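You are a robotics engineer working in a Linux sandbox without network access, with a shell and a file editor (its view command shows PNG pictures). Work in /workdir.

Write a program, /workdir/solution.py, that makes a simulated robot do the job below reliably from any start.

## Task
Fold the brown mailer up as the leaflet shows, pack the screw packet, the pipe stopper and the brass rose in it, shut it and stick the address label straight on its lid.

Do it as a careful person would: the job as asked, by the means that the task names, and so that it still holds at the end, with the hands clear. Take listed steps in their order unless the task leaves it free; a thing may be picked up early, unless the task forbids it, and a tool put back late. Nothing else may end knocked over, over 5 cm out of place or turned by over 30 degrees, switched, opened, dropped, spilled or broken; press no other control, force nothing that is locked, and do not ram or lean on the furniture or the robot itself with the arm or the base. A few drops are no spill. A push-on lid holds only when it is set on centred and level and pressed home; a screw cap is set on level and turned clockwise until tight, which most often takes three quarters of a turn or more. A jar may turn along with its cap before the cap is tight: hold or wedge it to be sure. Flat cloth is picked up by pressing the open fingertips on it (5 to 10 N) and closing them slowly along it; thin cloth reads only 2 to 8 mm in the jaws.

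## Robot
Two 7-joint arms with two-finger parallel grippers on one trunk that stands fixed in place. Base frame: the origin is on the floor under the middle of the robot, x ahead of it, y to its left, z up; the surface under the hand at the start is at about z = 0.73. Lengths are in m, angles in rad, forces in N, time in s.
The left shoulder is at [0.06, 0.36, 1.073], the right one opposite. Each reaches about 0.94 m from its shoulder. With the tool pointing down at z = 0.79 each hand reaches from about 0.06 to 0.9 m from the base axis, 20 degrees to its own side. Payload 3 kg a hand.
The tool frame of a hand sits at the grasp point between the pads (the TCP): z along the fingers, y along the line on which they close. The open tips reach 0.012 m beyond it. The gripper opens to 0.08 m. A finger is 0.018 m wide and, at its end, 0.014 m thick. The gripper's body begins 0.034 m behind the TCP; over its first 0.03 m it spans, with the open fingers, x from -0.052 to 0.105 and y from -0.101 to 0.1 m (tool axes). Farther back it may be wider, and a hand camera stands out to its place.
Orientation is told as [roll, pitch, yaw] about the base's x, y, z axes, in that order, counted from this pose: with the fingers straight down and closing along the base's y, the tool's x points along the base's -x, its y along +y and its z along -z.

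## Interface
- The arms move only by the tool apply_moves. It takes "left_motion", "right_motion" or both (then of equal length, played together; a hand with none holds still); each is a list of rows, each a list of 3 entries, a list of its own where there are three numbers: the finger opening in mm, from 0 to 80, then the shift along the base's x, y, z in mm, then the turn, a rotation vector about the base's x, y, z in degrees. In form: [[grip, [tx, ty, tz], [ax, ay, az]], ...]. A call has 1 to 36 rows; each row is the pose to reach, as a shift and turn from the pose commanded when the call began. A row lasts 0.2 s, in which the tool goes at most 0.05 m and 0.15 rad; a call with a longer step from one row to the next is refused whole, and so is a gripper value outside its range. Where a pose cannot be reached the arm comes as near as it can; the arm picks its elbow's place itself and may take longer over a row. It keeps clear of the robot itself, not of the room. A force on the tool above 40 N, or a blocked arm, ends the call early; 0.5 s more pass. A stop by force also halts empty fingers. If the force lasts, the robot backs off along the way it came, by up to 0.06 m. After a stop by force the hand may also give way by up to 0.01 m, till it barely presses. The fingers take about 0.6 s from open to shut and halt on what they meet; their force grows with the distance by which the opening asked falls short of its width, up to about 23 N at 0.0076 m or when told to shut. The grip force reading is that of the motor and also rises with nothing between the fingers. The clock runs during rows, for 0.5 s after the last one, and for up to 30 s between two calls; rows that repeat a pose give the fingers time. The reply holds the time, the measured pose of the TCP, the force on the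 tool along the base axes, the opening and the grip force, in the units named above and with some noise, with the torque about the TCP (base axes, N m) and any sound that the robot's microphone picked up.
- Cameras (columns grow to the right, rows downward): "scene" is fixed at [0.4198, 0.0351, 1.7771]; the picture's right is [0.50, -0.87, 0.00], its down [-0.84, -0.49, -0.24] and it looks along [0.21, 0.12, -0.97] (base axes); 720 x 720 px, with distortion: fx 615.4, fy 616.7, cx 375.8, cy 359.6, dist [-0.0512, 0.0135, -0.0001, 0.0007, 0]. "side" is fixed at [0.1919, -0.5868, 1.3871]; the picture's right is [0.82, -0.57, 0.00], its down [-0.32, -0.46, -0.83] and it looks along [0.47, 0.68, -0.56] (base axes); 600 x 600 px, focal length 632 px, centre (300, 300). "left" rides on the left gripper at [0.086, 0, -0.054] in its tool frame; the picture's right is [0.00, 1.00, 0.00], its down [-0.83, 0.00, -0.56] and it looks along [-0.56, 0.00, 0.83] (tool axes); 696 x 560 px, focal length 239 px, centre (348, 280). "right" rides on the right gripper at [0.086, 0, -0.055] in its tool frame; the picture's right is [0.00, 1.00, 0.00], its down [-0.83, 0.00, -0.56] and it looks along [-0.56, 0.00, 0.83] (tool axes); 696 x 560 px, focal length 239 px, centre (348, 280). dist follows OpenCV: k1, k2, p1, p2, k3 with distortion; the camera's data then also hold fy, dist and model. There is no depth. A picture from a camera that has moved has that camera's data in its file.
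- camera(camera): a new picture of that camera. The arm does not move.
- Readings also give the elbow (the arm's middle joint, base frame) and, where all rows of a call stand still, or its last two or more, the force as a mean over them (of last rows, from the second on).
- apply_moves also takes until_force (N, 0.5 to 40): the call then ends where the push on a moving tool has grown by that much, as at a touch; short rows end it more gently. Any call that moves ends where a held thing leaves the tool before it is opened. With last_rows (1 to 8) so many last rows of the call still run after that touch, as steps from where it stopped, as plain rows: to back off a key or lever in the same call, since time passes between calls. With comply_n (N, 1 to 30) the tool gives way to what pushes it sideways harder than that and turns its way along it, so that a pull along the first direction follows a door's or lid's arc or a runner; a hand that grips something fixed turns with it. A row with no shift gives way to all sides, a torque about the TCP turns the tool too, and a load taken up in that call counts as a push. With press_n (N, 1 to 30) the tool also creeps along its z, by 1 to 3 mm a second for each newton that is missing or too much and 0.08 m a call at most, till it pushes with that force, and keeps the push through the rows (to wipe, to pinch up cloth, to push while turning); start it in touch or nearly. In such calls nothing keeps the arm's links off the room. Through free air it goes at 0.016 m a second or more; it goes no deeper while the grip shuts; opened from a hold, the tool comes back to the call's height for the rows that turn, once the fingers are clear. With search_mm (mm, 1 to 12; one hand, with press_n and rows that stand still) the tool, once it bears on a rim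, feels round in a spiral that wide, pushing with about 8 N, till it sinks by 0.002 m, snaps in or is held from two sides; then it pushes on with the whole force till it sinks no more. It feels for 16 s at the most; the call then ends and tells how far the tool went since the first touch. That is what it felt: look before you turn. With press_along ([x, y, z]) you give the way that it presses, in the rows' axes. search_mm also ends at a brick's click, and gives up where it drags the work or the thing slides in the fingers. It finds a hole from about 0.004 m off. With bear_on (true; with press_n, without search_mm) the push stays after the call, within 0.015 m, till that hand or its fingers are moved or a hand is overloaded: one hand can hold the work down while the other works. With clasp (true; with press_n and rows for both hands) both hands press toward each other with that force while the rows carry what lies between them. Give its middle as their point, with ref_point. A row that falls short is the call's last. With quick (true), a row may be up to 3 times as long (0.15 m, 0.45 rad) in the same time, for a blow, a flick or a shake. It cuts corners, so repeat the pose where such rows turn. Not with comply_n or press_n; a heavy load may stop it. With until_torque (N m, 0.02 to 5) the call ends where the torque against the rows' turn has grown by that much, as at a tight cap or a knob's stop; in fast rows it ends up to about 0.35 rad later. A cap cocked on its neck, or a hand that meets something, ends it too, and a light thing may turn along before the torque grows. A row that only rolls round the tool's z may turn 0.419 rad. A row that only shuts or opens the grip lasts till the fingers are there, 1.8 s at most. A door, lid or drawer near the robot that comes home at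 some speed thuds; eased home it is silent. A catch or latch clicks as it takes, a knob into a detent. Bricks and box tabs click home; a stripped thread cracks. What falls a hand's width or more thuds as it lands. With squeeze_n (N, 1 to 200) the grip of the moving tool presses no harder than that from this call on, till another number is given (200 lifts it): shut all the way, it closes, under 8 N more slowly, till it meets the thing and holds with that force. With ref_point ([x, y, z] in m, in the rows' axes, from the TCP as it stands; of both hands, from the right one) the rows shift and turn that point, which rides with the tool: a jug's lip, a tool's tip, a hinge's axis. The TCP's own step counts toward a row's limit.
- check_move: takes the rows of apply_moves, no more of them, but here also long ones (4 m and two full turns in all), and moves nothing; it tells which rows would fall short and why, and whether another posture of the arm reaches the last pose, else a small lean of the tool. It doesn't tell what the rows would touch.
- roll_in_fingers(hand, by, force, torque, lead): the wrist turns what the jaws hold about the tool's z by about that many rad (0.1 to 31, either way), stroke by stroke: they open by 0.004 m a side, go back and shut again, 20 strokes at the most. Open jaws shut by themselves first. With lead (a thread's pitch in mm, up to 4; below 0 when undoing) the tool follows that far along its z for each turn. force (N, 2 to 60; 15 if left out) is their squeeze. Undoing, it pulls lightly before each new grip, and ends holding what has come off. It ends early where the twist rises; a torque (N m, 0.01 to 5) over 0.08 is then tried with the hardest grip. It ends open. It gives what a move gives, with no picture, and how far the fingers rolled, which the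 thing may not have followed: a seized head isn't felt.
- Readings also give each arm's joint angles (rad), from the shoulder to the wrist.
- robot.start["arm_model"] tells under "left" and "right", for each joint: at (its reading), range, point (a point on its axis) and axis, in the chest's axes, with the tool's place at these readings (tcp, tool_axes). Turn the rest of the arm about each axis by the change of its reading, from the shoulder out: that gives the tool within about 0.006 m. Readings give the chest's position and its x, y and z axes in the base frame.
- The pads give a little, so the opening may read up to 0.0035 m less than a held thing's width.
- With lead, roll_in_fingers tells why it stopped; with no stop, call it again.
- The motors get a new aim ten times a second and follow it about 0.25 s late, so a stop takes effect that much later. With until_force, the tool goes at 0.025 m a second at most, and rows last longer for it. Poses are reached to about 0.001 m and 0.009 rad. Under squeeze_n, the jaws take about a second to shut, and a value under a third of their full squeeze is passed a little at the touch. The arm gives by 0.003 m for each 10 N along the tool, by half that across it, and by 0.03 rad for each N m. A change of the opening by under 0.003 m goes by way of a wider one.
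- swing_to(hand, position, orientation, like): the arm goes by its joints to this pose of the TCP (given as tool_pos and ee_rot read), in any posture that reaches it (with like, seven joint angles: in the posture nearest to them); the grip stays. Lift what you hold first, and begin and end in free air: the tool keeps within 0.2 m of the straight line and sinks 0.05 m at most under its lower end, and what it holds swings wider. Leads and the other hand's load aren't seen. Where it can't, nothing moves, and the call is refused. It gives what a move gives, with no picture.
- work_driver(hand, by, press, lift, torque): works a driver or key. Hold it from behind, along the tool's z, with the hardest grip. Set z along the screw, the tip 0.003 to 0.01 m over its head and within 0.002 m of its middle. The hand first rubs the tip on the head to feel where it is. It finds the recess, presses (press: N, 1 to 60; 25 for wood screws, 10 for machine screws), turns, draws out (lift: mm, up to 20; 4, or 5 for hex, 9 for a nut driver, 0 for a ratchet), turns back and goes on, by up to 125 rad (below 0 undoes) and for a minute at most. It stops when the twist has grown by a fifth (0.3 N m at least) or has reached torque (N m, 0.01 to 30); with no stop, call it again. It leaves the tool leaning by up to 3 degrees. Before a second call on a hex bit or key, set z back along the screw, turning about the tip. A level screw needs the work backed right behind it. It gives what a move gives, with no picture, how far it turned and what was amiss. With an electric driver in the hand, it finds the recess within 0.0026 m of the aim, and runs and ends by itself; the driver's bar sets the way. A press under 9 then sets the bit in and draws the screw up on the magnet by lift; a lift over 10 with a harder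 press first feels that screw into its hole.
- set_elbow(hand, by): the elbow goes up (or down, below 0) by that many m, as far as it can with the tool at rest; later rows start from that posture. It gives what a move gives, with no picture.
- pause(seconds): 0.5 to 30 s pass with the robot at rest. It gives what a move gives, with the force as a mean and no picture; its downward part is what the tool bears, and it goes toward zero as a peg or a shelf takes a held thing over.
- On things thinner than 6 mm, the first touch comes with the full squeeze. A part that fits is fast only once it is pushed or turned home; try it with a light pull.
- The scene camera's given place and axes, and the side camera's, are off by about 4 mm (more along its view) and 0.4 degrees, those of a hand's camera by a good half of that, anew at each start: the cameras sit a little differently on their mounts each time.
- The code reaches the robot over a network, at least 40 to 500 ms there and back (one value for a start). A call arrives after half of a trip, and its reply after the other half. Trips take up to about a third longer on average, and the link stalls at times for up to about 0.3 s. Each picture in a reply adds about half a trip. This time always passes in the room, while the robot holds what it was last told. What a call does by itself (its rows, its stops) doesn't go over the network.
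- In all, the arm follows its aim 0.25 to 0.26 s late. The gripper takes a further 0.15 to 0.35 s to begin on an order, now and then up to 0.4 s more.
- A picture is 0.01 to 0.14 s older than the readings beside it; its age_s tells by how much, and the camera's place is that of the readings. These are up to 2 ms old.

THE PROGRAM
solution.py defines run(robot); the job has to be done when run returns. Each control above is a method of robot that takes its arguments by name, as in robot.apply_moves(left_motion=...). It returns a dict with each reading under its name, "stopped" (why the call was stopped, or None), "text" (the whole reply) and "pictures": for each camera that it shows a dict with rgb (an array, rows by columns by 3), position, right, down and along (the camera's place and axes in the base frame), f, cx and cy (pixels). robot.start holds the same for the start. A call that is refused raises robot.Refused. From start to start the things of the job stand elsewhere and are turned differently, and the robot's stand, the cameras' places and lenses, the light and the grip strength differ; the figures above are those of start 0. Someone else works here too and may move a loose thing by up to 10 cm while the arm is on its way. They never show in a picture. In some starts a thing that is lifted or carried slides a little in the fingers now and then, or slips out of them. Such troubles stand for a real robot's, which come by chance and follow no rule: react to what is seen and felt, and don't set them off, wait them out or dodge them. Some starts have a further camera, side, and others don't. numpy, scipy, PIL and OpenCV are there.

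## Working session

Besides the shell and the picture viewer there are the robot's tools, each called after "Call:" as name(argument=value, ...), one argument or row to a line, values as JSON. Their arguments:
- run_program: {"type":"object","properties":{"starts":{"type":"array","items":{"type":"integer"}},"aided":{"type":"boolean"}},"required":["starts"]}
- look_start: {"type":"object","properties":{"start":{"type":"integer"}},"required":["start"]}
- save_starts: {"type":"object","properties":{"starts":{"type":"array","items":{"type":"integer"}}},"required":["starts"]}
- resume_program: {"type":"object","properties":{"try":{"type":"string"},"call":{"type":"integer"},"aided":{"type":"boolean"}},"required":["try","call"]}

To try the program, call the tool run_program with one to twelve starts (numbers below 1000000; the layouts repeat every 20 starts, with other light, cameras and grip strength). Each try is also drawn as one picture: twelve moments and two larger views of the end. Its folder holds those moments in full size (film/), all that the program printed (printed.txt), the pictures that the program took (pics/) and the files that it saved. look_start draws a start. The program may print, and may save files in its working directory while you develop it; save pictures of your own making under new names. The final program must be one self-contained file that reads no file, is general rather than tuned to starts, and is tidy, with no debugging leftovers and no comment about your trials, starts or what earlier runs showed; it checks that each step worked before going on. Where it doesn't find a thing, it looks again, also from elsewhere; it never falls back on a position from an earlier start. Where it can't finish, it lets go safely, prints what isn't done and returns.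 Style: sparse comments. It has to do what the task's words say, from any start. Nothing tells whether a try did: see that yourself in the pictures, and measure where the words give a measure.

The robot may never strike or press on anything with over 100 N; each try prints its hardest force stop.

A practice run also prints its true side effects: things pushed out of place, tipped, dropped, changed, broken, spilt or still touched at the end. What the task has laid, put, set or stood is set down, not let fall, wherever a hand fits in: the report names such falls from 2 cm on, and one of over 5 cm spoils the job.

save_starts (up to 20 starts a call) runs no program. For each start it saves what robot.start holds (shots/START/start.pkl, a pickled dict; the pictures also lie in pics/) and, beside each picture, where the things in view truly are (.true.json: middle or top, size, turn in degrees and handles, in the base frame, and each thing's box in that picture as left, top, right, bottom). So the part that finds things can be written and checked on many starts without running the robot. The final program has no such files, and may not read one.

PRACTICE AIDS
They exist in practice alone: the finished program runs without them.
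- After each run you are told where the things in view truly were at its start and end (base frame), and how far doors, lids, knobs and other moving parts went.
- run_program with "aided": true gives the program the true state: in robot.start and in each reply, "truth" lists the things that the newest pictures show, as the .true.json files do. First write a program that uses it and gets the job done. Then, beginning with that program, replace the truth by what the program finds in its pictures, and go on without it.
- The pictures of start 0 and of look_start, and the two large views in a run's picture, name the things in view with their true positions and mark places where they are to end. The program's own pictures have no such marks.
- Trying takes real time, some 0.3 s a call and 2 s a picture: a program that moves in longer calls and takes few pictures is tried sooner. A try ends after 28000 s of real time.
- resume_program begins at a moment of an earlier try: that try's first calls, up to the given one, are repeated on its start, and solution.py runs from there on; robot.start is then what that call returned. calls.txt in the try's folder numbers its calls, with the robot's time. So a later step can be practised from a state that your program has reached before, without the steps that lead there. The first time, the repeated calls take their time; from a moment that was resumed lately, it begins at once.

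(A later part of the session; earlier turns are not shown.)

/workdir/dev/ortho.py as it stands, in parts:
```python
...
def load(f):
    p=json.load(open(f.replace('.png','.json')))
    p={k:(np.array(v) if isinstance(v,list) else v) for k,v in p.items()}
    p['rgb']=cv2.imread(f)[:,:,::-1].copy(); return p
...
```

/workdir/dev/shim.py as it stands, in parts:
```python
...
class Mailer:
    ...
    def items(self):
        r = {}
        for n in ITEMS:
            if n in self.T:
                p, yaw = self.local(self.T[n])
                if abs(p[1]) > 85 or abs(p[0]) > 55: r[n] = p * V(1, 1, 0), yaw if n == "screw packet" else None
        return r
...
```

```bash
cd /workdir; cat dev/shim.py; cat dev/model.py; cat dev/ortho.py; cat dev/mk.sh
```

```text
import pickle, os
class Mailer:
    def __init__(self, A):
        self.A, self.locked, self.packed, self.heard = A, set(), set(), {h: 0 for h in HANDS}
        names = ["front wall", "back wall", "lid", "tuck flap"] + [h + n for h in HANDS for n in (" front ear", " back ear", " outer wall", " wall top", " inner wall", " lid wing")]
        self.angle, self.T, self.n = dict.fromkeys(names, 0.0), {}, 0
    def take(self, replies, tag, turned=()):
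        self.T = {t["name"]: t for r in replies for t in r.get("truth", [])}
        before, s = dict(self.angle), ""
        for n in self.angle:
            t = self.T.get("brown mailer " + n)
            if t:
                if abs(t["now"] - self.angle[n]) > 2.5: s += " " + "".join(w[0] for w in n.split()) + f"={t['now']:.0f}"
                self.angle[n] = t["now"]
        m = self.T.get("brown mailer"); A = self.A
        was = (A.O[0], A.O[1], math.degrees(math.atan2(A.F[1, 0], A.F[0, 0])))
        if m and tag != "shoot":
            ax = [t["axis"] for n, t in self.T.items() if n.endswith(("front wall", "back wall"))]
            s += f" d{np.round(A.F.T @ (np.array(m['centre']) * 1000 - A.O))[:2].astype(int).tolist()} y{m['yaw'] + 90:.0f}"
            A.frame(m["centre"][0] * 1000, m["centre"][1] * 1000, math.degrees(math.atan(-ax[0][0] / ax[0][1])) if ax else m["yaw"] + 90)
        pics = {c: {**p, "rgb": cv2.imencode(".png", p["rgb"])[1]} for r in replies for c, p in r["pictures"].items()}
        pickle.dump(dict(tag=tag, step=STEP[0], turned=list(turned), pics=pics, truth=self.T, before=before, after=dict(self.angle), was=was,
                         hands={h: (*A.measured(h), A.width(h)) for h in HANDS}, locked=set(self.locked)), open(f"look{self.n:02d}.pkl", "wb"))
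        print(f"  {tag}{self.n} t{A.last['clock']:.0f} c{A.clicks}" + s.replace(", ", ","))
        self.n += 1
    def find(self):
        self.take([self.A.robot.start], "start")
        self.B = self.A.O + V(75, 0, 0)
        park(self.A); self.look(*HANDS)
    def look(self, *cams, turned=()):
        self.take([self.A.call("camera", camera=c) for c in cams + ("scene",) * (len(cams) == 2)], "look", turned)
    def shoot(self, h):
        self.take([self.A.call("camera", camera=h)], "shoot")
    def local(self, t):
        return self.A.F.T @ (np.array(t["centre"]) * 1000 - self.A.O), t["yaw"] - math.degrees(math.atan2(self.A.F[1, 0], self.A.F[0, 0]))
    def items(self):
        r = {}
        for n in ITEMS:
            if n in self.T:
                p, yaw = self.local(self.T[n])
                if abs(p[1]) > 85 or abs(p[0]) > 55: r[n] = p * V(1, 1, 0), yaw if n == "screw packet" else None
        return r
    def label(self, z):
        t = self.T.get("address label")
        if not t: return None
        p, yaw = self.local(t)
        if z != 75 and abs(p[1]) < 150: print("  label", np.round(p, 1), round(yaw + 90, 1), t["tilt"])
        if z is None or abs(p[2] - z) < 5: return p, yaw + 90
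    def on_board(self, p):
        return p @ self.A.F.T + self.A.O - self.B
    def side_holds(self, h):
        if self.angle[h + " outer wall"] > 82 and self.heard[h] >= 3: self.locked.add(h)
        return h in self.locked
STEP = [""]
_attempt, _go, _pry, _out = attempt, Arms.go, pry, Arms.elbow_out
def attempt(A, M, act, turned):
    STEP[0] = act.__name__ if act.__name__ != "<lambda>" else act.__code__.co_names[0] + " " + str(act.__defaults__[0])
    print(STEP[0], f"t{A.last['clock']:.0f}")
    _attempt(A, M, act, turned)
import sys as _sys
LOG = open("moves.txt", "w")
def go(A, ways, *a, **k):
    f = _sys._getframe(1); where = f"{f.f_code.co_name}:{f.f_lineno}"
    if f.f_code.co_name == "bear_down": where = f"{f.f_back.f_code.co_name}:bear"
    try: _go(A, ways, *a, **k)
    except Trouble as e:
        print("  !", where, str(e)[:200], [np.round(A.at(h)).astype(int).tolist() for h in ways]); raise
    finally:
        s = f"{where} t{A.last['clock']:.0f} c{A.clicks}"
        for h in HANDS:
            s += f" |{h[0].upper() if h in ways else h[0]} {np.round(A.at(h), 1).tolist()} d{np.round(A.cmd(h) - A.at(h)).astype(int).tolist()} F{np.round(A.force(h)).astype(int).tolist()} w{A.width(h):.0f}"
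            if h in ways: s += f" e{A.last[h + '_elbow'][2]:.2f} q" + ",".join(f"{x:.1f}" for x in A.last[h + "_joint angles"][3:])
        extra = [l[:220] for l in A.last["text"].split("\n") if not l.startswith(("clock", "left_", "right_", "chest", "left joints", "right joints"))]
        print(s.replace(", ", ","), *extra, file=LOG, flush=True)
Arms.go = go
def elbow_out(A, h):
    print("  swing", h); _out(A, h)
Arms.elbow_out = elbow_out
import sys, math, numpy as np, cv2
sys.path.insert(0, '/workdir/dev')
from base_old import rot, ori, V, X, Y, Z
def sym(h): return h + [(u, -v) for u, v in h[::-1]]
def mir(P, su, sv): return [(u * su, v * sv) for u, v in P]
EAR = [(54.5, 85), (108, 85), (108, 107), (92, 132), (54.5, 132)]
WING = [(113, 77), (203, 77), (186, 128), (156, 128), (142, 120), (132, 112), (123, 103), (117, 92)]
PAN = {"floor": (None, None, None, sym([(-51.4, 88.2), (51.4, 88.2)])),
       "front": ("floor", (-51.4, 0), Y, sym([(-110.5, 85), (-51.4, 85)])),
       "back": ("floor", (51.4, 0), -Y, sym([(51.4, 85), (110.3, 85)])),
       "lid": ("back", (110.3, 0), -Y, sym([(110.3, 77), (210, 77)])),
       "tuck": ("lid", (210, 0), -Y, sym([(210, 73), (241, 73), (256, 66), (262.5, 51)]))}
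for n, s in (("L", 1), ("R", -1)):
    PAN["fear" + n] = ("front", (0, 85 * s), X * s, mir(EAR, -1, s))
    PAN["bear" + n] = ("back", (0, 85 * s), X * s, mir(EAR, 1, s))
    PAN["wing" + n] = ("lid", (0, 77 * s), X * s, mir(WING, 1, s))
    PAN["outer" + n] = ("floor", (0, 88.2 * s), X * s, mir([(-53, 88.2), (53, 88.2), (53, 147.2), (-53, 147.2)], 1, s))
    PAN["top" + n] = ("outer" + n, (0, 147.2 * s), X * s, mir([(-48.5, 147.2), (48.5, 147.2), (48.5, 154), (-48.5, 154)], 1, s))
    PAN["inner" + n] = ("top" + n, (0, 154 * s), X * s, mir([(-48.5, 154), (48.5, 154), (45.5, 209.5), (-45.5, 209.5)], 1, s))
def frames(a):
    T = {}
    for n, (par, h, ax, P) in PAN.items():
        if par is None: T[n] = (np.eye(3), np.zeros(3)); continue
        R0, t0 = T[par]; R = rot(ax, a.get(n, 0)); h = V(*h, 1.5)
        T[n] = (R0 @ R, t0 + R0 @ (h - R @ h))
    return T
def fill(P, d=2.5):
    P = np.array(P, np.float32); out = []
    for a, b in zip(P, np.roll(P, -1, 0)):
        out += list(np.linspace(a, b, int(np.linalg.norm(b - a) / 1.5) + 2))
    for u in np.arange(P[:, 0].min(), P[:, 0].max(), d):
        for v in np.arange(P[:, 1].min(), P[:, 1].max(), d):
            if cv2.pointPolygonTest(P, (float(u), float(v)), False) > 0: out.append((u, v))
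    return np.c_[np.array(out), np.full(len(out), 1.5)]
PTS = {n: fill(p[3]) for n, p in PAN.items()}
from scipy.spatial import ConvexHull
def hull(*levels):
    return np.array([(x, y, -h) for h, x0, x1, y0, y1 in levels for x in (x0, x1) for y in (y0, y1)], float)
def hand(g):
    H = {}
    for n, s in (("f+", 1), ("f-", -1)):
        H[n + "tip"] = hull((0, -9, 9, s * g / 2, s * (g / 2 + 14)), (20, -9, 9, s * g / 2, s * (g / 2 + 15)))
        H[n + "up"] = hull((16, -9, 9, s * (g / 2 + 2), s * (g / 2 + 14.5)), (46, -10.5, 10.5, s * (g / 2 + 2), s * (g / 2 + 26)))
    H["body"] = np.r_[hull((46, -17, 17, -101, 101), (105, -21, 21, -101, 101)), hull((80, -31, 31, -35, 35), (112, -31, 31, -35, 35))]
    H["block"] = hull((57, -52, -30, -15, 15), (95, -52, -30, -15, 15))
    H["cam"] = hull((54, 75, 113, -15, 15), (92, 75, 113, -15, 15))
    H["strut"] = hull((70, 80, 95, -6, 6), (115, 25, 40, -6, 6))
    c = np.radians(np.arange(0, 360, 30))
    H["wrist"] = np.array([(r * math.cos(t), r * math.sin(t), -h) for t in c for r, h in ((44, 112), (52, 200), (50, 280))])
    return H
_H = {}
def hulls(g):
    g = round(g)
    if g not in _H: _H[g] = {n: (P, ConvexHull(P).equations) for n, P in hand(g).items()}
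    return _H[g]
def check(p, R, g, a, lim=6, extra=None):
    T = frames(a); out = []
    W = {n: PTS[n] @ T[n][0].T + T[n][1] for n in PAN}
    W.update(extra or {})
    for hn, (P, E) in hulls(g).items():
        z = (P @ R.T + p)[:, 2].min()
        if z < lim: out.append((z, hn, "board"))
        for n, Q in W.items():
            d = (((Q - p) @ R) @ E[:, :3].T + E[:, 3]).max(1).min() - 1.5
            if d < lim: out.append((d, hn, n))
    return " ".join(f"{h}/{n}:{d:.1f}" for d, h, n in sorted(out))
def cloud(p, R, g):
    rng = np.random.default_rng(0); out = []
    for P, E in hulls(g).values():
        i = ConvexHull(P).simplices; w = rng.dirichlet([.5] * 3, (len(i), 40))
        out.append(np.einsum('tkw,twd->tkd', w, P[i]).reshape(-1, 3))
    return np.concatenate(out) @ R.T + p
import json,numpy as np,cv2
def load(f):
    p=json.load(open(f.replace('.png','.json')))
    p={k:(np.array(v) if isinstance(v,list) else v) for k,v in p.items()}
    p['rgb']=cv2.imread(f)[:,:,::-1].copy(); return p
def project(p,P):
    d=np.asarray(P,float)-p['position']; z=d@p['along']; x=d@p['right']/z; y=d@p['down']/z
    if 'dist' in p:
        k1,k2,p1,p2,k3=p['dist']; r=x*x+y*y; s=1+k1*r+k2*r*r+k3*r**3
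        x,y=x*s+2*p1*x*y+p2*(r+2*x*x),y*s+p1*(r+2*y*y)+2*p2*x*y
    return np.stack([p['cx']+p['f']*x,p['cy']+p.get('fy',p['f'])*y],-1)
def ortho(p,c,z,u0,u1,v0,v1,res,off=-0.5):
    u=np.arange(u1,u0,-res); v=np.arange(v1,v0,-res)
    U,V=np.meshgrid(u,v,indexing='ij')
    q=project(p,np.stack([c[0]+U,c[1]+V,U*0+z],-1)).astype(np.float32)+off
    return cv2.remap(p['rgb'],q[...,0],q[...,1],cv2.INTER_CUBIC)
def grid(im,u0,u1,v0,v1,res,step=0.01):
    im=im.copy(); o=im.copy()
    for u in np.arange(np.ceil(u0/step),u1/step)*step:
        y=int(round((u1-u)/res)); cv2.line(o,(0,y),(im.shape[1],y),(255,255,255),1); cv2.putText(im,f'{u*1000:.0f}',(0,y+4),0,0.4,(255,255,0)); cv2.putText(o,f'{u*1000:.0f}',(0,y+4),0,0.4,(255,255,0))
    for v in np.arange(np.ceil(v0/step),v1/step)*step:
        x=int(round((v1-v)/res)); cv2.line(o,(x,12),(x,im.shape[0]),(255,255,255),1); cv2.putText(im,f'{v*1000:.0f}',(x-10,10),0,0.35,(255,255,0)); cv2.putText(o,f'{v*1000:.0f}',(x-10,10),0,0.35,(255,255,0))
    return cv2.addWeighted(im,0.75,o,0.25,0)
#!/bin/bash
cd /workdir; cat dev/arms.py "$@" > solution.py; python3 -m py_compile solution.py
```

```bash
cd /workdir; ls runs | tail -30; ls runs/076_start0; python3 - <<'E'
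import pickle,glob
for f in sorted(glob.glob('runs/076_start1/look*.pkl')):
    d=pickle.load(open(f,'rb'))
    print(f[-10:],d['tag'],d['step'],list(d['pics']),[k.replace('brown mailer ','') for k in d['truth']])
d=pickle.load(open('runs/076_start1/look01.pkl','rb'))
print({k:v for k,v in d['pics']['left'].items() if k!='rgb'})
for k,v in d['truth'].items(): print(k,v)
E
```

```text
061_start8
062_start8
063_start8
064_start8
065_start8
066_start18
066_start4
066_start7
066_start9
067_start8
068_start7
068_start8
069_start8
070_start8
071_start8
072_start8
073_start8
074_start8
076_start0
076_start1
076_start11
076_start14
076_start15
076_start16
076_start17
076_start3
076_start4
076_start5
076_start6
076_start8
calls.txt
film
film.png
look00.pkl
look01.pkl
look02.pkl
look03.pkl
look04.pkl
look05.pkl
look06.pkl
look07.pkl
look08.pkl
look09.pkl
look10.pkl
look11.pkl
look12.pkl
look13.pkl
look14.pkl
moves.txt
pics
printed.txt
solution.py
look00.pkl start  ['scene', 'right', 'left', 'side'] ['brown mailer', 'screw packet', 'inside', 'pipe stopper', 'brass rose', 'address label', 'label feeder', 'right lid wing', 'right back ear', 'left inner wall', 'right inner wall', 'tuck flap', 'right wall top', 'lid', 'right outer wall', 'left wall top']
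look01.pkl look  ['left', 'right', 'scene'] ['brown mailer', 'screw packet', 'inside', 'pipe stopper', 'brass rose', 'address label', 'left inner wall', 'right inner wall', 'left wall top', 'right wall top', 'left outer wall', 'right outer wall', 'label feeder', 'left back ear', 'right back ear', 'left front ear']
look02.pkl look crease_front ['right'] ['brown mailer', 'screw packet', 'inside', 'pipe stopper', 'brass rose', 'address label', 'left back ear', 'back wall', 'teal job board', 'left outer wall', 'left lid wing', 'left wall top', 'front wall', 'lid', 'right front ear', 'left inner wall']
look03.pkl look crease_front ['left', 'right', 'scene'] ['brown mailer', 'screw packet', 'inside', 'pipe stopper', 'brass rose', 'address label', 'right inner wall', 'left inner wall', 'right wall top', 'left wall top', 'right outer wall', 'left outer wall', 'label feeder', 'right front ear', 'right back ear', 'left front ear']
look04.pkl look crease_front ['right'] ['brown mailer', 'screw packet', 'inside', 'pipe stopper', 'brass rose', 'address label', 'teal job board', 'back wall', 'left back ear', 'left outer wall', 'front wall', 'left lid wing', 'left wall top', 'lid', 'right front ear', 'left front ear']
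look05.pkl look crease_front ['left', 'right', 'scene'] ['brown mailer', 'screw packet', 'inside', 'pipe stopper', 'brass rose', 'address label', 'right inner wall', 'left inner wall', 'right wall top', 'left wall top', 'right outer wall', 'left outer wall', 'label feeder', 'right front ear', 'right back ear', 'left front ear']
look06.pkl look raise_walls ['right'] ['brown mailer', 'screw packet', 'inside', 'pipe stopper', 'brass rose', 'address label', 'left back ear', 'back wall', 'teal job board', 'left lid wing', 'lid', 'left outer wall', 'tuck flap', 'left wall top', 'left inner wall', 'right lid wing']
look07.pkl look raise_walls ['left', 'right', 'scene'] ['brown mailer', 'screw packet', 'inside', 'pipe stopper', 'brass rose', 'address label', 'left inner wall', 'right inner wall', 'left wall top', 'right wall top', 'right outer wall', 'left outer wall', 'label feeder', 'right back ear', 'left front ear', 'right front ear', 'left back ear']
look08.pkl look raise_walls ['left', 'right', 'scene'] ['brown mailer', 'screw packet', 'inside', 'pipe stopper', 'brass rose', 'address label', 'right lid wing', 'left lid wing', 'right back ear', 'right inner wall', 'left inner wall', 'right wall top', 'left back ear', 'left wall top', 'right front ear', 'right outer wall']
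look09.pkl look raise_walls ['right'] ['brown mailer', 'screw packet', 'inside', 'pipe stopper', 'brass rose', 'address label', 'left back ear', 'teal job board', 'left lid wing', 'left outer wall', 'left wall top', 'tuck flap', 'left inner wall', 'back wall', 'left front ear', 'lid']
look10.pkl look raise_walls ['left', 'right', 'scene'] ['brown mailer', 'screw packet', 'inside', 'pipe stopper', 'brass rose', 'address label', 'left inner wall', 'right inner wall', 'left front ear', 'left wall top', 'right front ear', 'right wall top', 'label feeder', 'left outer wall', 'right outer wall', 'left back ear']
look11.pkl look raise_walls ['right'] ['brown mailer', 'screw packet', 'inside', 'pipe stopper', 'brass rose', 'address label', 'teal job board', 'left back ear', 'back wall', 'left lid wing', 'lid', 'left outer wall', 'tuck flap', 'left wall top', 'left inner wall', 'left front ear']
look12.pkl look raise_walls ['left', 'right', 'scene'] ['brown mailer', 'screw packet', 'inside', 'pipe stopper', 'brass rose', 'address label', 'left inner wall', 'right inner wall', 'left wall top', 'right wall top', 'label feeder', 'left front ear', 'right front ear', 'left outer wall', 'right outer wall', 'left back ear']
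look13.pkl look raise_walls ['left', 'right', 'scene'] ['brown mailer', 'screw packet', 'inside', 'pipe stopper', 'brass rose', 'address label', 'left inner wall', 'right inner wall', 'right front ear', 'left front ear', 'left wall top', 'right wall top', 'label feeder', 'left outer wall', 'right outer wall', 'left back ear']
look14.pkl look raise_walls ['left', 'right', 'scene'] ['brown mailer', 'screw packet', 'inside', 'pipe stopper', 'brass rose', 'address label', 'right inner wall', 'left inner wall', 'right front ear', 'left front ear', 'right wall top', 'left wall top', 'label feeder', 'right outer wall', 'left outer wall', 'right back ear']
look15.pkl look raise_walls ['right'] ['brown mailer', 'screw packet', 'inside', 'pipe stopper', 'brass rose', 'address label', 'teal job board', 'left back ear', 'back wall', 'left lid wing', 'lid', 'left outer wall', 'tuck flap', 'left wall top', 'left inner wall', 'left front ear']
look16.pkl look raise_walls ['left', 'right', 'scene'] ['brown mailer', 'screw packet', 'inside', 'pipe stopper', 'brass rose', 'address label', 'left inner wall', 'right inner wall', 'label feeder', 'left wall top', 'right wall top', 'left front ear', 'right front ear', 'right outer wall', 'left outer wall', 'right back ear']
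look17.pkl look raise_walls ['left', 'right', 'scene'] ['brown mailer', 'screw packet', 'inside', 'pipe stopper', 'brass rose', 'address label', 'label feeder', 'right inner wall', 'left inner wall', 'right wall top', 'left wall top', 'right front ear', 'left front ear', 'right outer wall', 'left outer wall', 'right back ear']
{'position': array([0.4077, 0.246 , 0.9598]), 'right': array([ 1.0e+00,  4.0e-04, -4.5e-03]), 'down': array([ 0.0028, -0.8266,  0.5628]), 'along': array([-0.0035, -0.5628, -0.8266]), 'f': 238.7, 'cx': 348.0, 'cy': 280.0, 'age_s': 0.117}
brown mailer {'name': 'brown mailer', 'centre': [0.388, -0.04, 0.743], 'size': [0.176, 0.103, 0.003], 'yaw': -90.0, 'tilt': 0, 'foot_top_z': [0.742, 0.745]}
screw packet {'name': 'screw packet', 'centre': [0.58, 0.282, 0.75], 'size': [0.052, 0.034, 0.017], 'yaw': -101.0, 'tilt': 0, 'foot_top_z': [0.742, 0.759]}
brown mailer inside {'name': 'brown mailer inside', 'top': [0.392, -0.04, 0.745], 'size': [0.132, 0.076], 'yaw': -90.0}
pipe stopper {'name': 'pipe stopper', 'centre': [0.602, 0.148, 0.75], 'size': [0.042, 0.042, 0.017], 'yaw': 93.0, 'tilt': 0, 'foot_top_z': [0.742, 0.759]}
brass rose {'name': 'brass rose', 'centre': [0.469, 0.335, 0.75], 'size': [0.046, 0.046, 0.017], 'yaw': -179.0, 'tilt': 0, 'foot_top_z': [0.742, 0.759]}
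address label {'name': 'address label', 'centre': [0.443, -0.34, 0.817], 'size': [0.08, 0.044, 0.0], 'yaw': -90.0, 'tilt': 0, 'foot_top_z': [0.817, 0.818]}
brown mailer left inner wall {'name': 'brown mailer left inner wall', 'centre': [0.388, 0.143, 0.743], 'handles': [[0.388, 0.164, 0.743]], 'moves': 'turns', 'axis': [1.0, 0.0, 0.0], 'pivot': [0.388, 0.114, 0.743], 'now': -0.0, 'shut_open': [90.0, 0.0]}
brown mailer right inner wall {'name': 'brown mailer right inner wall', 'centre': [0.388, -0.223, 0.743], 'handles': [[0.388, -0.244, 0.743]], 'moves': 'turns', 'axis': [-1.0, 0.0, 0.0], 'pivot': [0.388, -0.194, 0.743], 'now': -0.0, 'shut_open': [90.0, 0.0]}
brown mailer left wall top {'name': 'brown mailer left wall top', 'centre': [0.388, 0.111, 0.743], 'moves': 'turns', 'axis': [1.0, 0.0, 0.0], 'pivot': [0.388, 0.107, 0.743], 'now': -0.0, 'shut_open': [90.0, 0.0]}
brown mailer right wall top {'name': 'brown mailer right wall top', 'centre': [0.388, -0.191, 0.743], 'moves': 'turns', 'axis': [-1.0, 0.0, 0.0], 'pivot': [0.388, -0.187, 0.743], 'now': -0.0, 'shut_open': [90.0, 0.0]}
brown mailer left outer wall {'name': 'brown mailer left outer wall', 'centre': [0.388, 0.078, 0.743], 'moves': 'turns', 'axis': [1.0, 0.0, 0.0], 'pivot': [0.388, 0.048, 0.743], 'now': 0.0, 'shut_open': [90.0, 0.0]}
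brown mailer right outer wall {'name': 'brown mailer right outer wall', 'centre': [0.388, -0.158, 0.743], 'moves': 'turns', 'axis': [-1.0, 0.0, 0.0], 'pivot': [0.388, -0.128, 0.743], 'now': 0.0, 'shut_open': [90.0, 0.0]}
label feeder {'name': 'label feeder', 'centre': [0.504, -0.34, 0.779], 'size': [0.12, 0.118, 0.075], 'yaw': -90.0, 'tilt': 0, 'foot_top_z': [0.742, 0.817]}
brown mailer left back ear {'name': 'brown mailer left back ear', 'centre': [0.468, 0.067, 0.743], 'handles': [[0.464, 0.084, 0.743]], 'moves': 'turns', 'axis': [1.0, 0.0, 0.0], 'pivot': [0.47, 0.045, 0.743], 'now': 0.0, 'shut_open': [90.0, 0.0]}
brown mailer right back ear {'name': 'brown mailer right back ear', 'centre': [0.468, -0.147, 0.743], 'handles': [[0.464, -0.164, 0.743]], 'moves': 'turns', 'axis': [-1.0, 0.0, 0.0], 'pivot': [0.47, -0.125, 0.743], 'now': 0.0, 'shut_open': [90.0, 0.0]}
brown mailer left front ear {'name': 'brown mailer left front ear', 'centre': [0.308, 0.067, 0.743], 'handles': [[0.312, 0.084, 0.743]], 'moves': 'turns', 'axis': [1.0, 0.0, 0.0], 'pivot': [0.306, 0.045, 0.743], 'now': -0.0, 'shut_open': [90.0, 0.0]}
```

```bash
cd /workdir; cat runs/076_start1/printed.txt | head -40
```

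```text
  start0 t0 c0 d[388,-40] y0
  swing left
  swing right
  look1 t12 c0 d[0,0] y0
crease_front t12
  look2 t21 c0 d[0,0] y0
  look3 t46 c0 d[1,-1] y0
crease_front t46
  look4 t56 c0 fw=37 d[0,0] y0
  look5 t72 c0 d[1,0] y0
raise_walls t72
  look6 t84 c0 d[0,0] y0
  look7 t114 c0 d[-2,0] y0
  look8 t178 c0 rfe=-4 d[1,-1] y0
raise_walls t178
  look9 t190 c0 bw=3 tf=34 lfe=4 llw=-4 d[6,-59] y3
trying again: the mailer has moved
  look10 t207 c0 d[2,2] y3
raise_walls t207
  look11 t218 c0 bw=0 llw=0 d[-2,0] y3
  look12 t238 c0 d[1,1] y2
  look13 t304 c0 lfe=-7 rfe=-7 d[4,0] y2
raise_walls t304
  ! raise_flap:270 a pose was out of reach [[272, -60, 97], [66, 105, 105]]
trying again: a pose was out of reach
  swing right
  look14 t329 c0 d[0,0] y2
raise_walls t329
  look15 t341 c0 tf=20 d[-4,0] y2
  look16 t361 c0 d[0,0] y2
  look17 t427 c0 d[0,0] y2
stopped (it did not work); not done: raise the front and back walls; push the mailer back; fold in the left ears; fold in the right ears; roll in the left side; roll in the right side; push the mailer back; pack the brass rose; pack the pipe stopper; pack the screw packet; fold the left lid wing; fold the right lid wing; shut the lid; stick on the label
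```

```bash
cd /workdir; cat dev/old/dbg.py; ls runs/076_start0/pics | wc -l; wc -l runs/076_start0/calls.txt; python3 - <<'E'
import pickle,glob,numpy as np,math
for s in (0,1,3,4,5,6,8,11,14,15,16,17):
    o=[]
    for f in sorted(glob.glob(f'runs/076_start{s}/look*.pkl'))[:10]:
        d=pickle.load(open(f,'rb'))
        if len(d['pics'])!=3: continue
        T=d['truth']; m=T['brown mailer']; a=math.radians(m['yaw']+90); F=np.array([[math.cos(a),math.sin(a),0],[-math.sin(a),math.cos(a),0],[0,0,1]])
        r={}
        for n,t in T.items():
            if n.endswith(' ear'):
                p=F@(np.array(t['pivot'])-m['centre'])*1000
                r[n.split()[3][0]]=round(math.degrees(math.atan2(p[2],abs(p[0])-51.4)))
        o.append(f"{f[-6:-4]}:{r.get('f')}/{r.get('b')}")
    print(s,*o)
E
```

```text
QUIET = []
def posture(A, h):
    return f"e{A.last[h + '_elbow'][2]:.2f} q" + ",".join(f"{x:.1f}" for x in A.last[h + "_joint angles"][4:])
def show(A, tag, *hs):
    if QUIET: return
    s = f"{tag} t={A.last['clock']:.0f} c{A.clicks}"
    for h in hs or HANDS:
        s += f" | {h[0]} {np.round(A.at(h),1).tolist()} d {np.round(A.cmd(h) - A.at(h)).astype(int).tolist()} F {np.round(A.force(h),1).tolist()} w {A.width(h):.0f}"
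    if A.last["stopped"]: s += " STOP " + str(A.last["stopped"])[11:90]
    extra = [l[:150] for l in A.last["text"].split("\n") if not l.startswith(("clock", "left_", "right_", "chest", "left joints", "right joints", "stop"))]
    print(s.replace(", ", ","), *extra)
KNOWN = {}
def truth(A, *cams):
    T = {}
    for c in cams:
        r = A.robot.camera(camera=c)
        if "heard" in r["text"]: print("   (camera)", [l for l in r["text"].split("\n") if "heard" in l])
        for t in r.get("truth", []): T[t["name"]] = t
    s = ""
    for n, t in sorted(T.items()):
        k = "".join(w[0] for w in n.split()[2:])
        if "now" in t and abs(t["now"] - KNOWN.get(k, 0)) > 1.5: s += f" {k}={t['now']:.0f}"; KNOWN[k] = round(t["now"])
    m = T.get("brown mailer")
    if m: s += f" box {np.round(A.F.T @ (np.array(m['centre']) * 1000 - A.O)).astype(int).tolist()} y{m['yaw']+90:.0f} t{m['tilt']}"
    if not QUIET: print("   T:" + s.replace(", ", ","))
    return T
def find(A, *cams):
    T = truth(A, *cams)
    m = T.get("brown mailer")
    if m:
        ax = [t["axis"] for n, t in T.items() if n.endswith(("front wall", "back wall"))]
        A.frame(m["centre"][0] * 1000, m["centre"][1] * 1000, math.degrees(math.atan(-ax[0][0] / ax[0][1])) if ax else m["yaw"] + 90)
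    return T
def run(robot):
    A = Arms(robot)
    try: main(A)
    except Trouble as e:
        QUIET.clear(); print(KNOWN)
        print("TROUBLE", str(e)[:200]); show(A, "ABORT"); truth(A, "side", "scene")
76
150 runs/076_start0/calls.txt
0 01:0/0 03:37/0 05:38/0 06:None/0 08:31/0 09:78/76
1 01:0/0 03:38/0 05:39/0 07:40/0 08:77/75
3 01:0/0 03:39/0 05:40/0 07:40/0 08:79/77 09:79/62
4 01:0/0 03:37/0 05:38/0 06:30/0 08:31/0 09:78/74
5 01:0/0 03:37/0 05:39/0 07:38/0 08:77/73
6 01:0/0 03:36/0 05:39/0 06:33/0 08:34/0 09:78/74
8 01:0/0 03:38/0 05:42/0 07:39/0 08:79/75 09:79/66
11 01:0/0 03:38/0 05:40/0 07:42/0 08:78/76
14 01:0/0 03:36/0 05:38/0 06:None/0 08:30/0 09:78/77
15 01:0/0 03:38/0 05:40/0 07:40/0 08:79/75
16 01:0/0 03:36/0 05:38/0 07:38/0 08:78/78
17 01:0/0 03:36/0 05:38/0 07:39/0 08:79/76
```

```bash
cd /workdir; cat > dev/lk.py <<'E'
import pickle,cv2,numpy as np,sys
def load(f):
    d=pickle.load(open(f,'rb'))
    for p in d['pics'].values(): p['rgb']=cv2.imdecode(p['rgb'],1)
    return d
if __name__=='__main__':
    ims=[]
    for f in sys.argv[2:]:
        d=load(f); r=[cv2.resize(p['rgb'][:,:,::-1],(int(560*p['rgb'].shape[1]/p['rgb'].shape[0]),560)) for p in d['pics'].values()]
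        ims.append(np.hstack(r))
    w=max(i.shape[1] for i in ims)
    cv2.imwrite(sys.argv[1],np.vstack([np.pad(i,((0,0),(0,w-i.shape[1]),(0,0))) for i in ims]))
E
python3 dev/lk.py dev/a.png runs/076_start5/look01.pkl runs/076_start5/look08.pkl
```

```text
(no output)
```

View /workdir/dev/a.png

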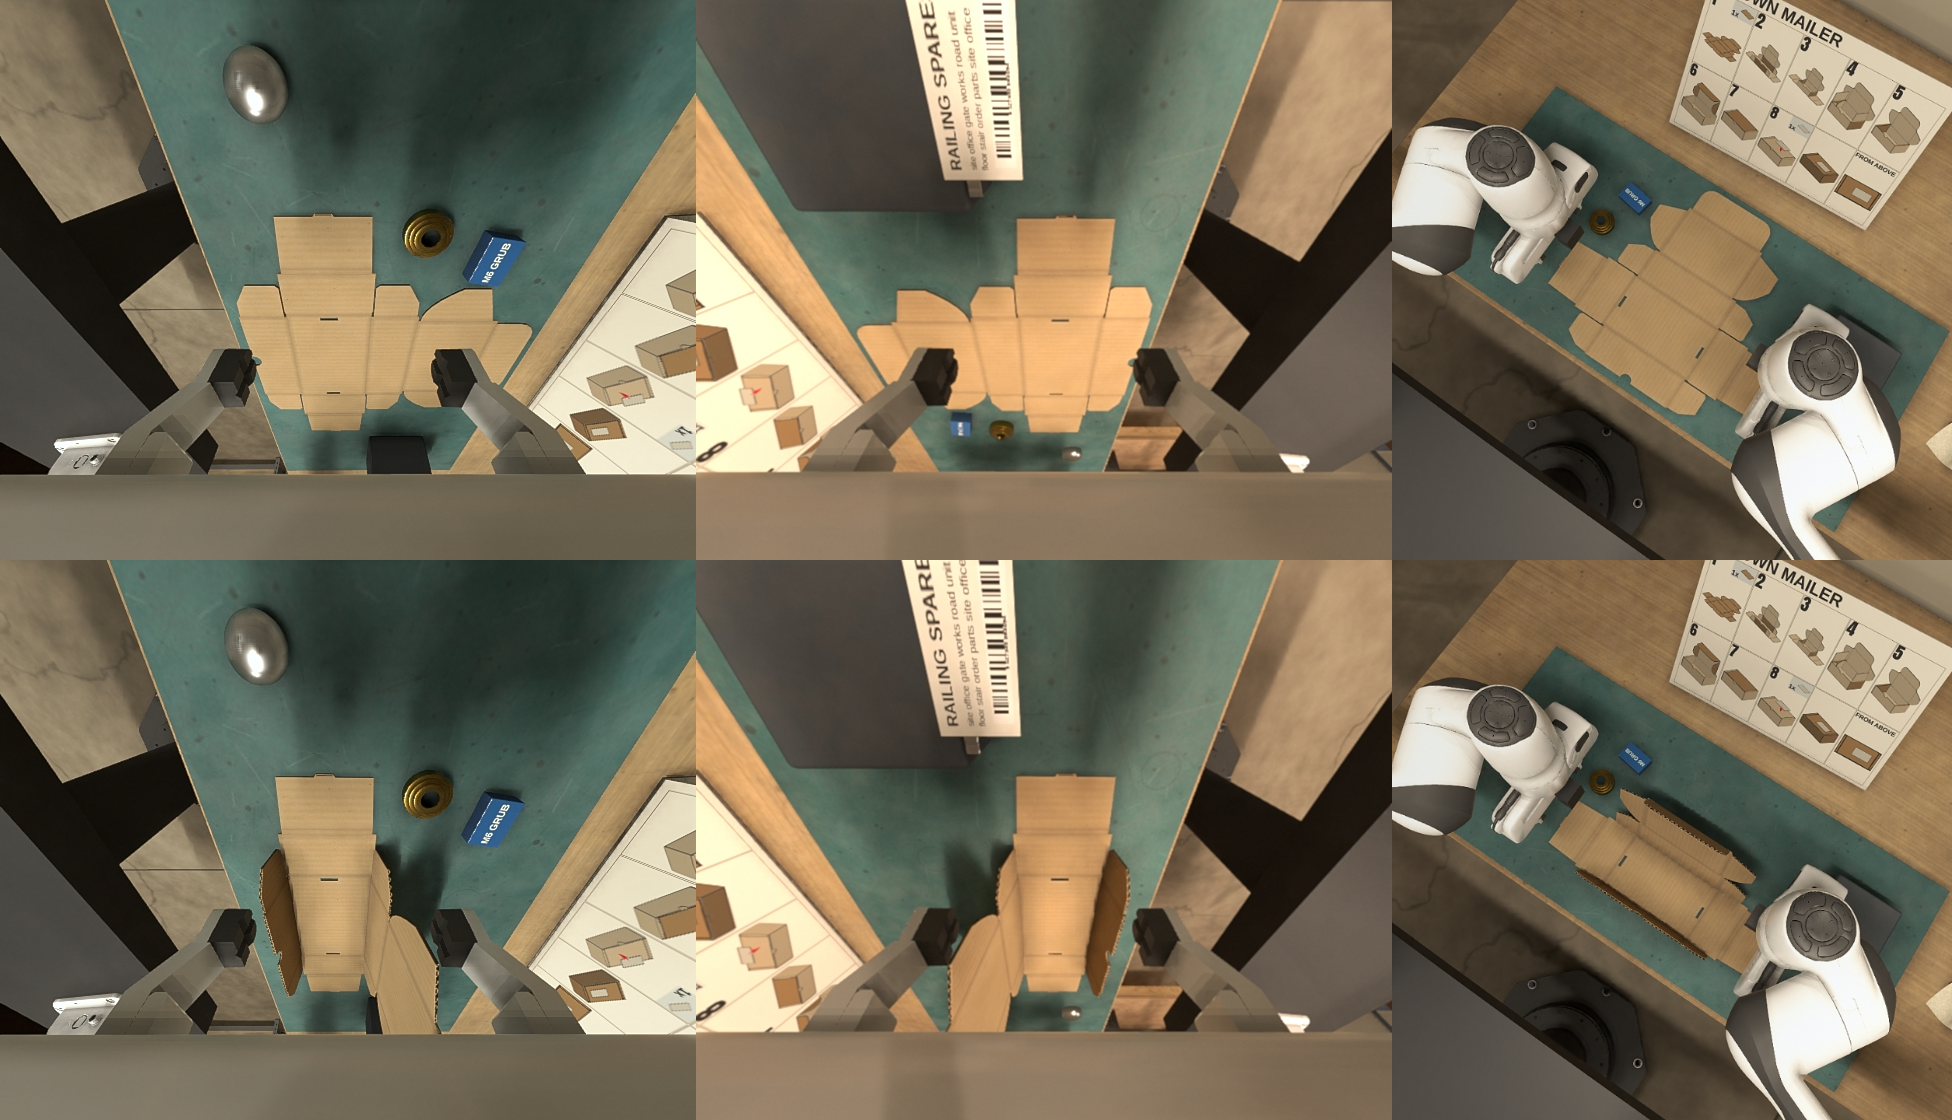

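```bash
cd /workdir; grep -n "T:" runs/055_start8/printed.txt | head -30; grep -n -A32 "def walls\|def raise_walls\|def over" dev/old/s1.py | head -70; grep raise_walls runs/076_start8/moves.txt | head -12 | cut -c1-220
```

```text
1:   T: box [438,-40,1] y0 t0
12:   T: rbe=41 box [0,-1,2] y-1 t0
14:   T: bw=80 fw=67 rbe=100 box [0,-1,4] y-1 t2
16:   T: bw=67 rbe=148 box [1,-1,1] y0 t0
17:   T: rbe=82 box [1,-1,1] y0 t0
20:   T: rfe=36 box [2,-2,1] y0 t0
22:   T: fw=83 rfe=120 box [2,-2,4] y0 t1
24:   T: fw=73 rfe=156 box [1,-2,1] y0 t0
25:   T: rfe=86 box [1,-2,1] y0 t0
27:   T: l=3 rlw=3 box [1,-2,2] y0 t0
29:   T: bw=83 fw=92 box [1,-2,1] y0 t0
30:   T: box [1,-2,1] y0 t0
31:   T: box [1,-2,2] y0 t0
33:   T: lwt=2 box [0,0,2] y0 t0
35:   T: liw=16 low=6 lwt=22 box [0,0,1] y0 t0
37:   T: liw=148 low=-0 lwt=25 box [1,0,1] y-1 t0
38:   T: liw=79 lwt=14 box [1,0,2] y-1 t0
41:   T: lbe=88 lfe=88 liw=-4 low=84 lwt=11 box [-1,0,1] y0 t0
42:   T: lbe=81 lfe=85 liw=39 low=42 lwt=14 box [-1,0,2] y0 t0
44:   T: fw=82 liw=125 low=14 lwt=25 box [-1,0,2] y0 t0
46:   T: bw=76 lbe=89 lfe=90 liw=140 low=25 box [-1,0,2] y0 t0
48:   T: fw=80 lbe=86 lfe=87 liw=124 low=27 lwt=20 box [-1,0,2] y0 t0
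50:   T: fw=78 liw=142 low=19 lwt=22 box [-1,0,2] y0 t0
52:   T: lbe=84 box [-1,0,2] y0 t0
54:   T: lfe=91 liw=144 low=23 box [-1,0,2] y0 t0
55:   T: lbe=81 lfe=85 liw=85 low=30 lwt=14 rlw=1 box [-1,0,2] y0 t0
58:   T: bw=72 box [4,28,1] y-1 t0
60:   T: box [4,28,1] y-1 t0
62:   T: box [4,28,1] y-1 t0
64:   T: box [4,28,1] y-1 t0
raise_walls:343 t119 c0 |L [3.6,171.7,92.7] d[-1,0,-3] F[0,0,-1] w70 e1.20 q2.5,-1.4,0.8,-0.3 |r [21.1,-200.9,149.8] d[1,0,0] F[-1,0,-1] w80
raise_walls:351 t144 c0 |l [3.5,170.4,5.3] d[0,2,-9] F[-2,1,24] w70 |R [204.1,-23.0,93.3] d[1,-3,2] F[1,0,0] w0 e1.21 q1.7,-1.0,1.0,1.0
raise_walls:352 t149 c0 |l [3.5,170.3,5.3] d[0,2,-9] F[0,0,24] w70 |R [-8.6,-23.9,96.5] d[0,-2,0] F[0,0,0] w0 e1.23 q2.1,-0.6,1.2,1.0
raise_walls:354 t152 c0 |l [3.6,170.3,5.3] d[-1,2,-9] F[0,2,23] w70 |R [32.5,-26.1,32.3] d[0,0,-1] F[1,0,4] w0 e1.19 q1.9,-0.7,1.2,1.0
raise_walls:355 t155 c0 |l [3.5,170.3,5.3] d[0,2,-9] F[0,2,24] w70 |R [24.5,-25.8,24.3] d[-3,0,-5] F[4,-3,16] w0 e1.19 q2.0,-0.7,1.2,1.0
raise_walls:357 t161 c0 |l [3.5,170.0,5.3] d[0,2,-9] F[0,2,24] w70 |R [129.8,-26.8,199.0] d[0,1,1] F[-1,0,0] w0 e1.30 q2.0,-0.8,1.1,1.0
raise_walls:360 t164 c0 |l [3.6,170.0,5.3] d[-1,2,-9] F[-1,0,24] w70 |R [-120.7,-24.0,23.1] d[1,-2,2] F[-1,0,0] w0 e1.31 q2.6,-1.2,0.5,1.7
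raise_walls:361 t169 c0 |l [4.1,170.1,5.2] d[-1,2,-9] F[1,0,23] w70 |R [-27.3,-25.0,31.2] d[1,-1,-1] F[-5,-2,5] w0 e1.31 q2.5,-1.4,0.5,1.7
raise_walls:363 t171 c0 |l [4.3,170.2,5.2] d[-1,2,-9] F[0,-1,21] w70 |R [-22.6,-25.0,26.7] d[3,-1,-5] F[-6,-2,13] w0 e1.31 q2.4,-1.4,0.5,1.7
raise_walls:364 t175 c0 |l [4.2,170.3,5.2] d[-1,2,-9] F[0,0,24] w70 |R [-88.7,-25.0,129.2] d[-1,-1,1] F[0,0,1] w0 e1.36 q2.6,-0.7,0.6,1.3
raise_walls:365 t177 c0 |L [3.8,170.4,28.6] d[0,0,2] F[0,0,0] w70 e1.17 q2.5,-1.6,0.8,-0.2 |R [-90.8,-187.0,129.9] d[1,-3,0] F[0,0,0] w0 e1.33 q2.9,-1.0,0.8,1.1
raise_walls:343 t235 c0 |L [2.4,172.5,87.0] d[1,-1,3] F[1,0,0] w70 e1.23 q2.6,-1.6,0.7,0.4 |r [14.6,-207.3,152.2] d[1,1,-2] F[0,0,0] w80 stops so far: 1, the hardest at 43 N
```

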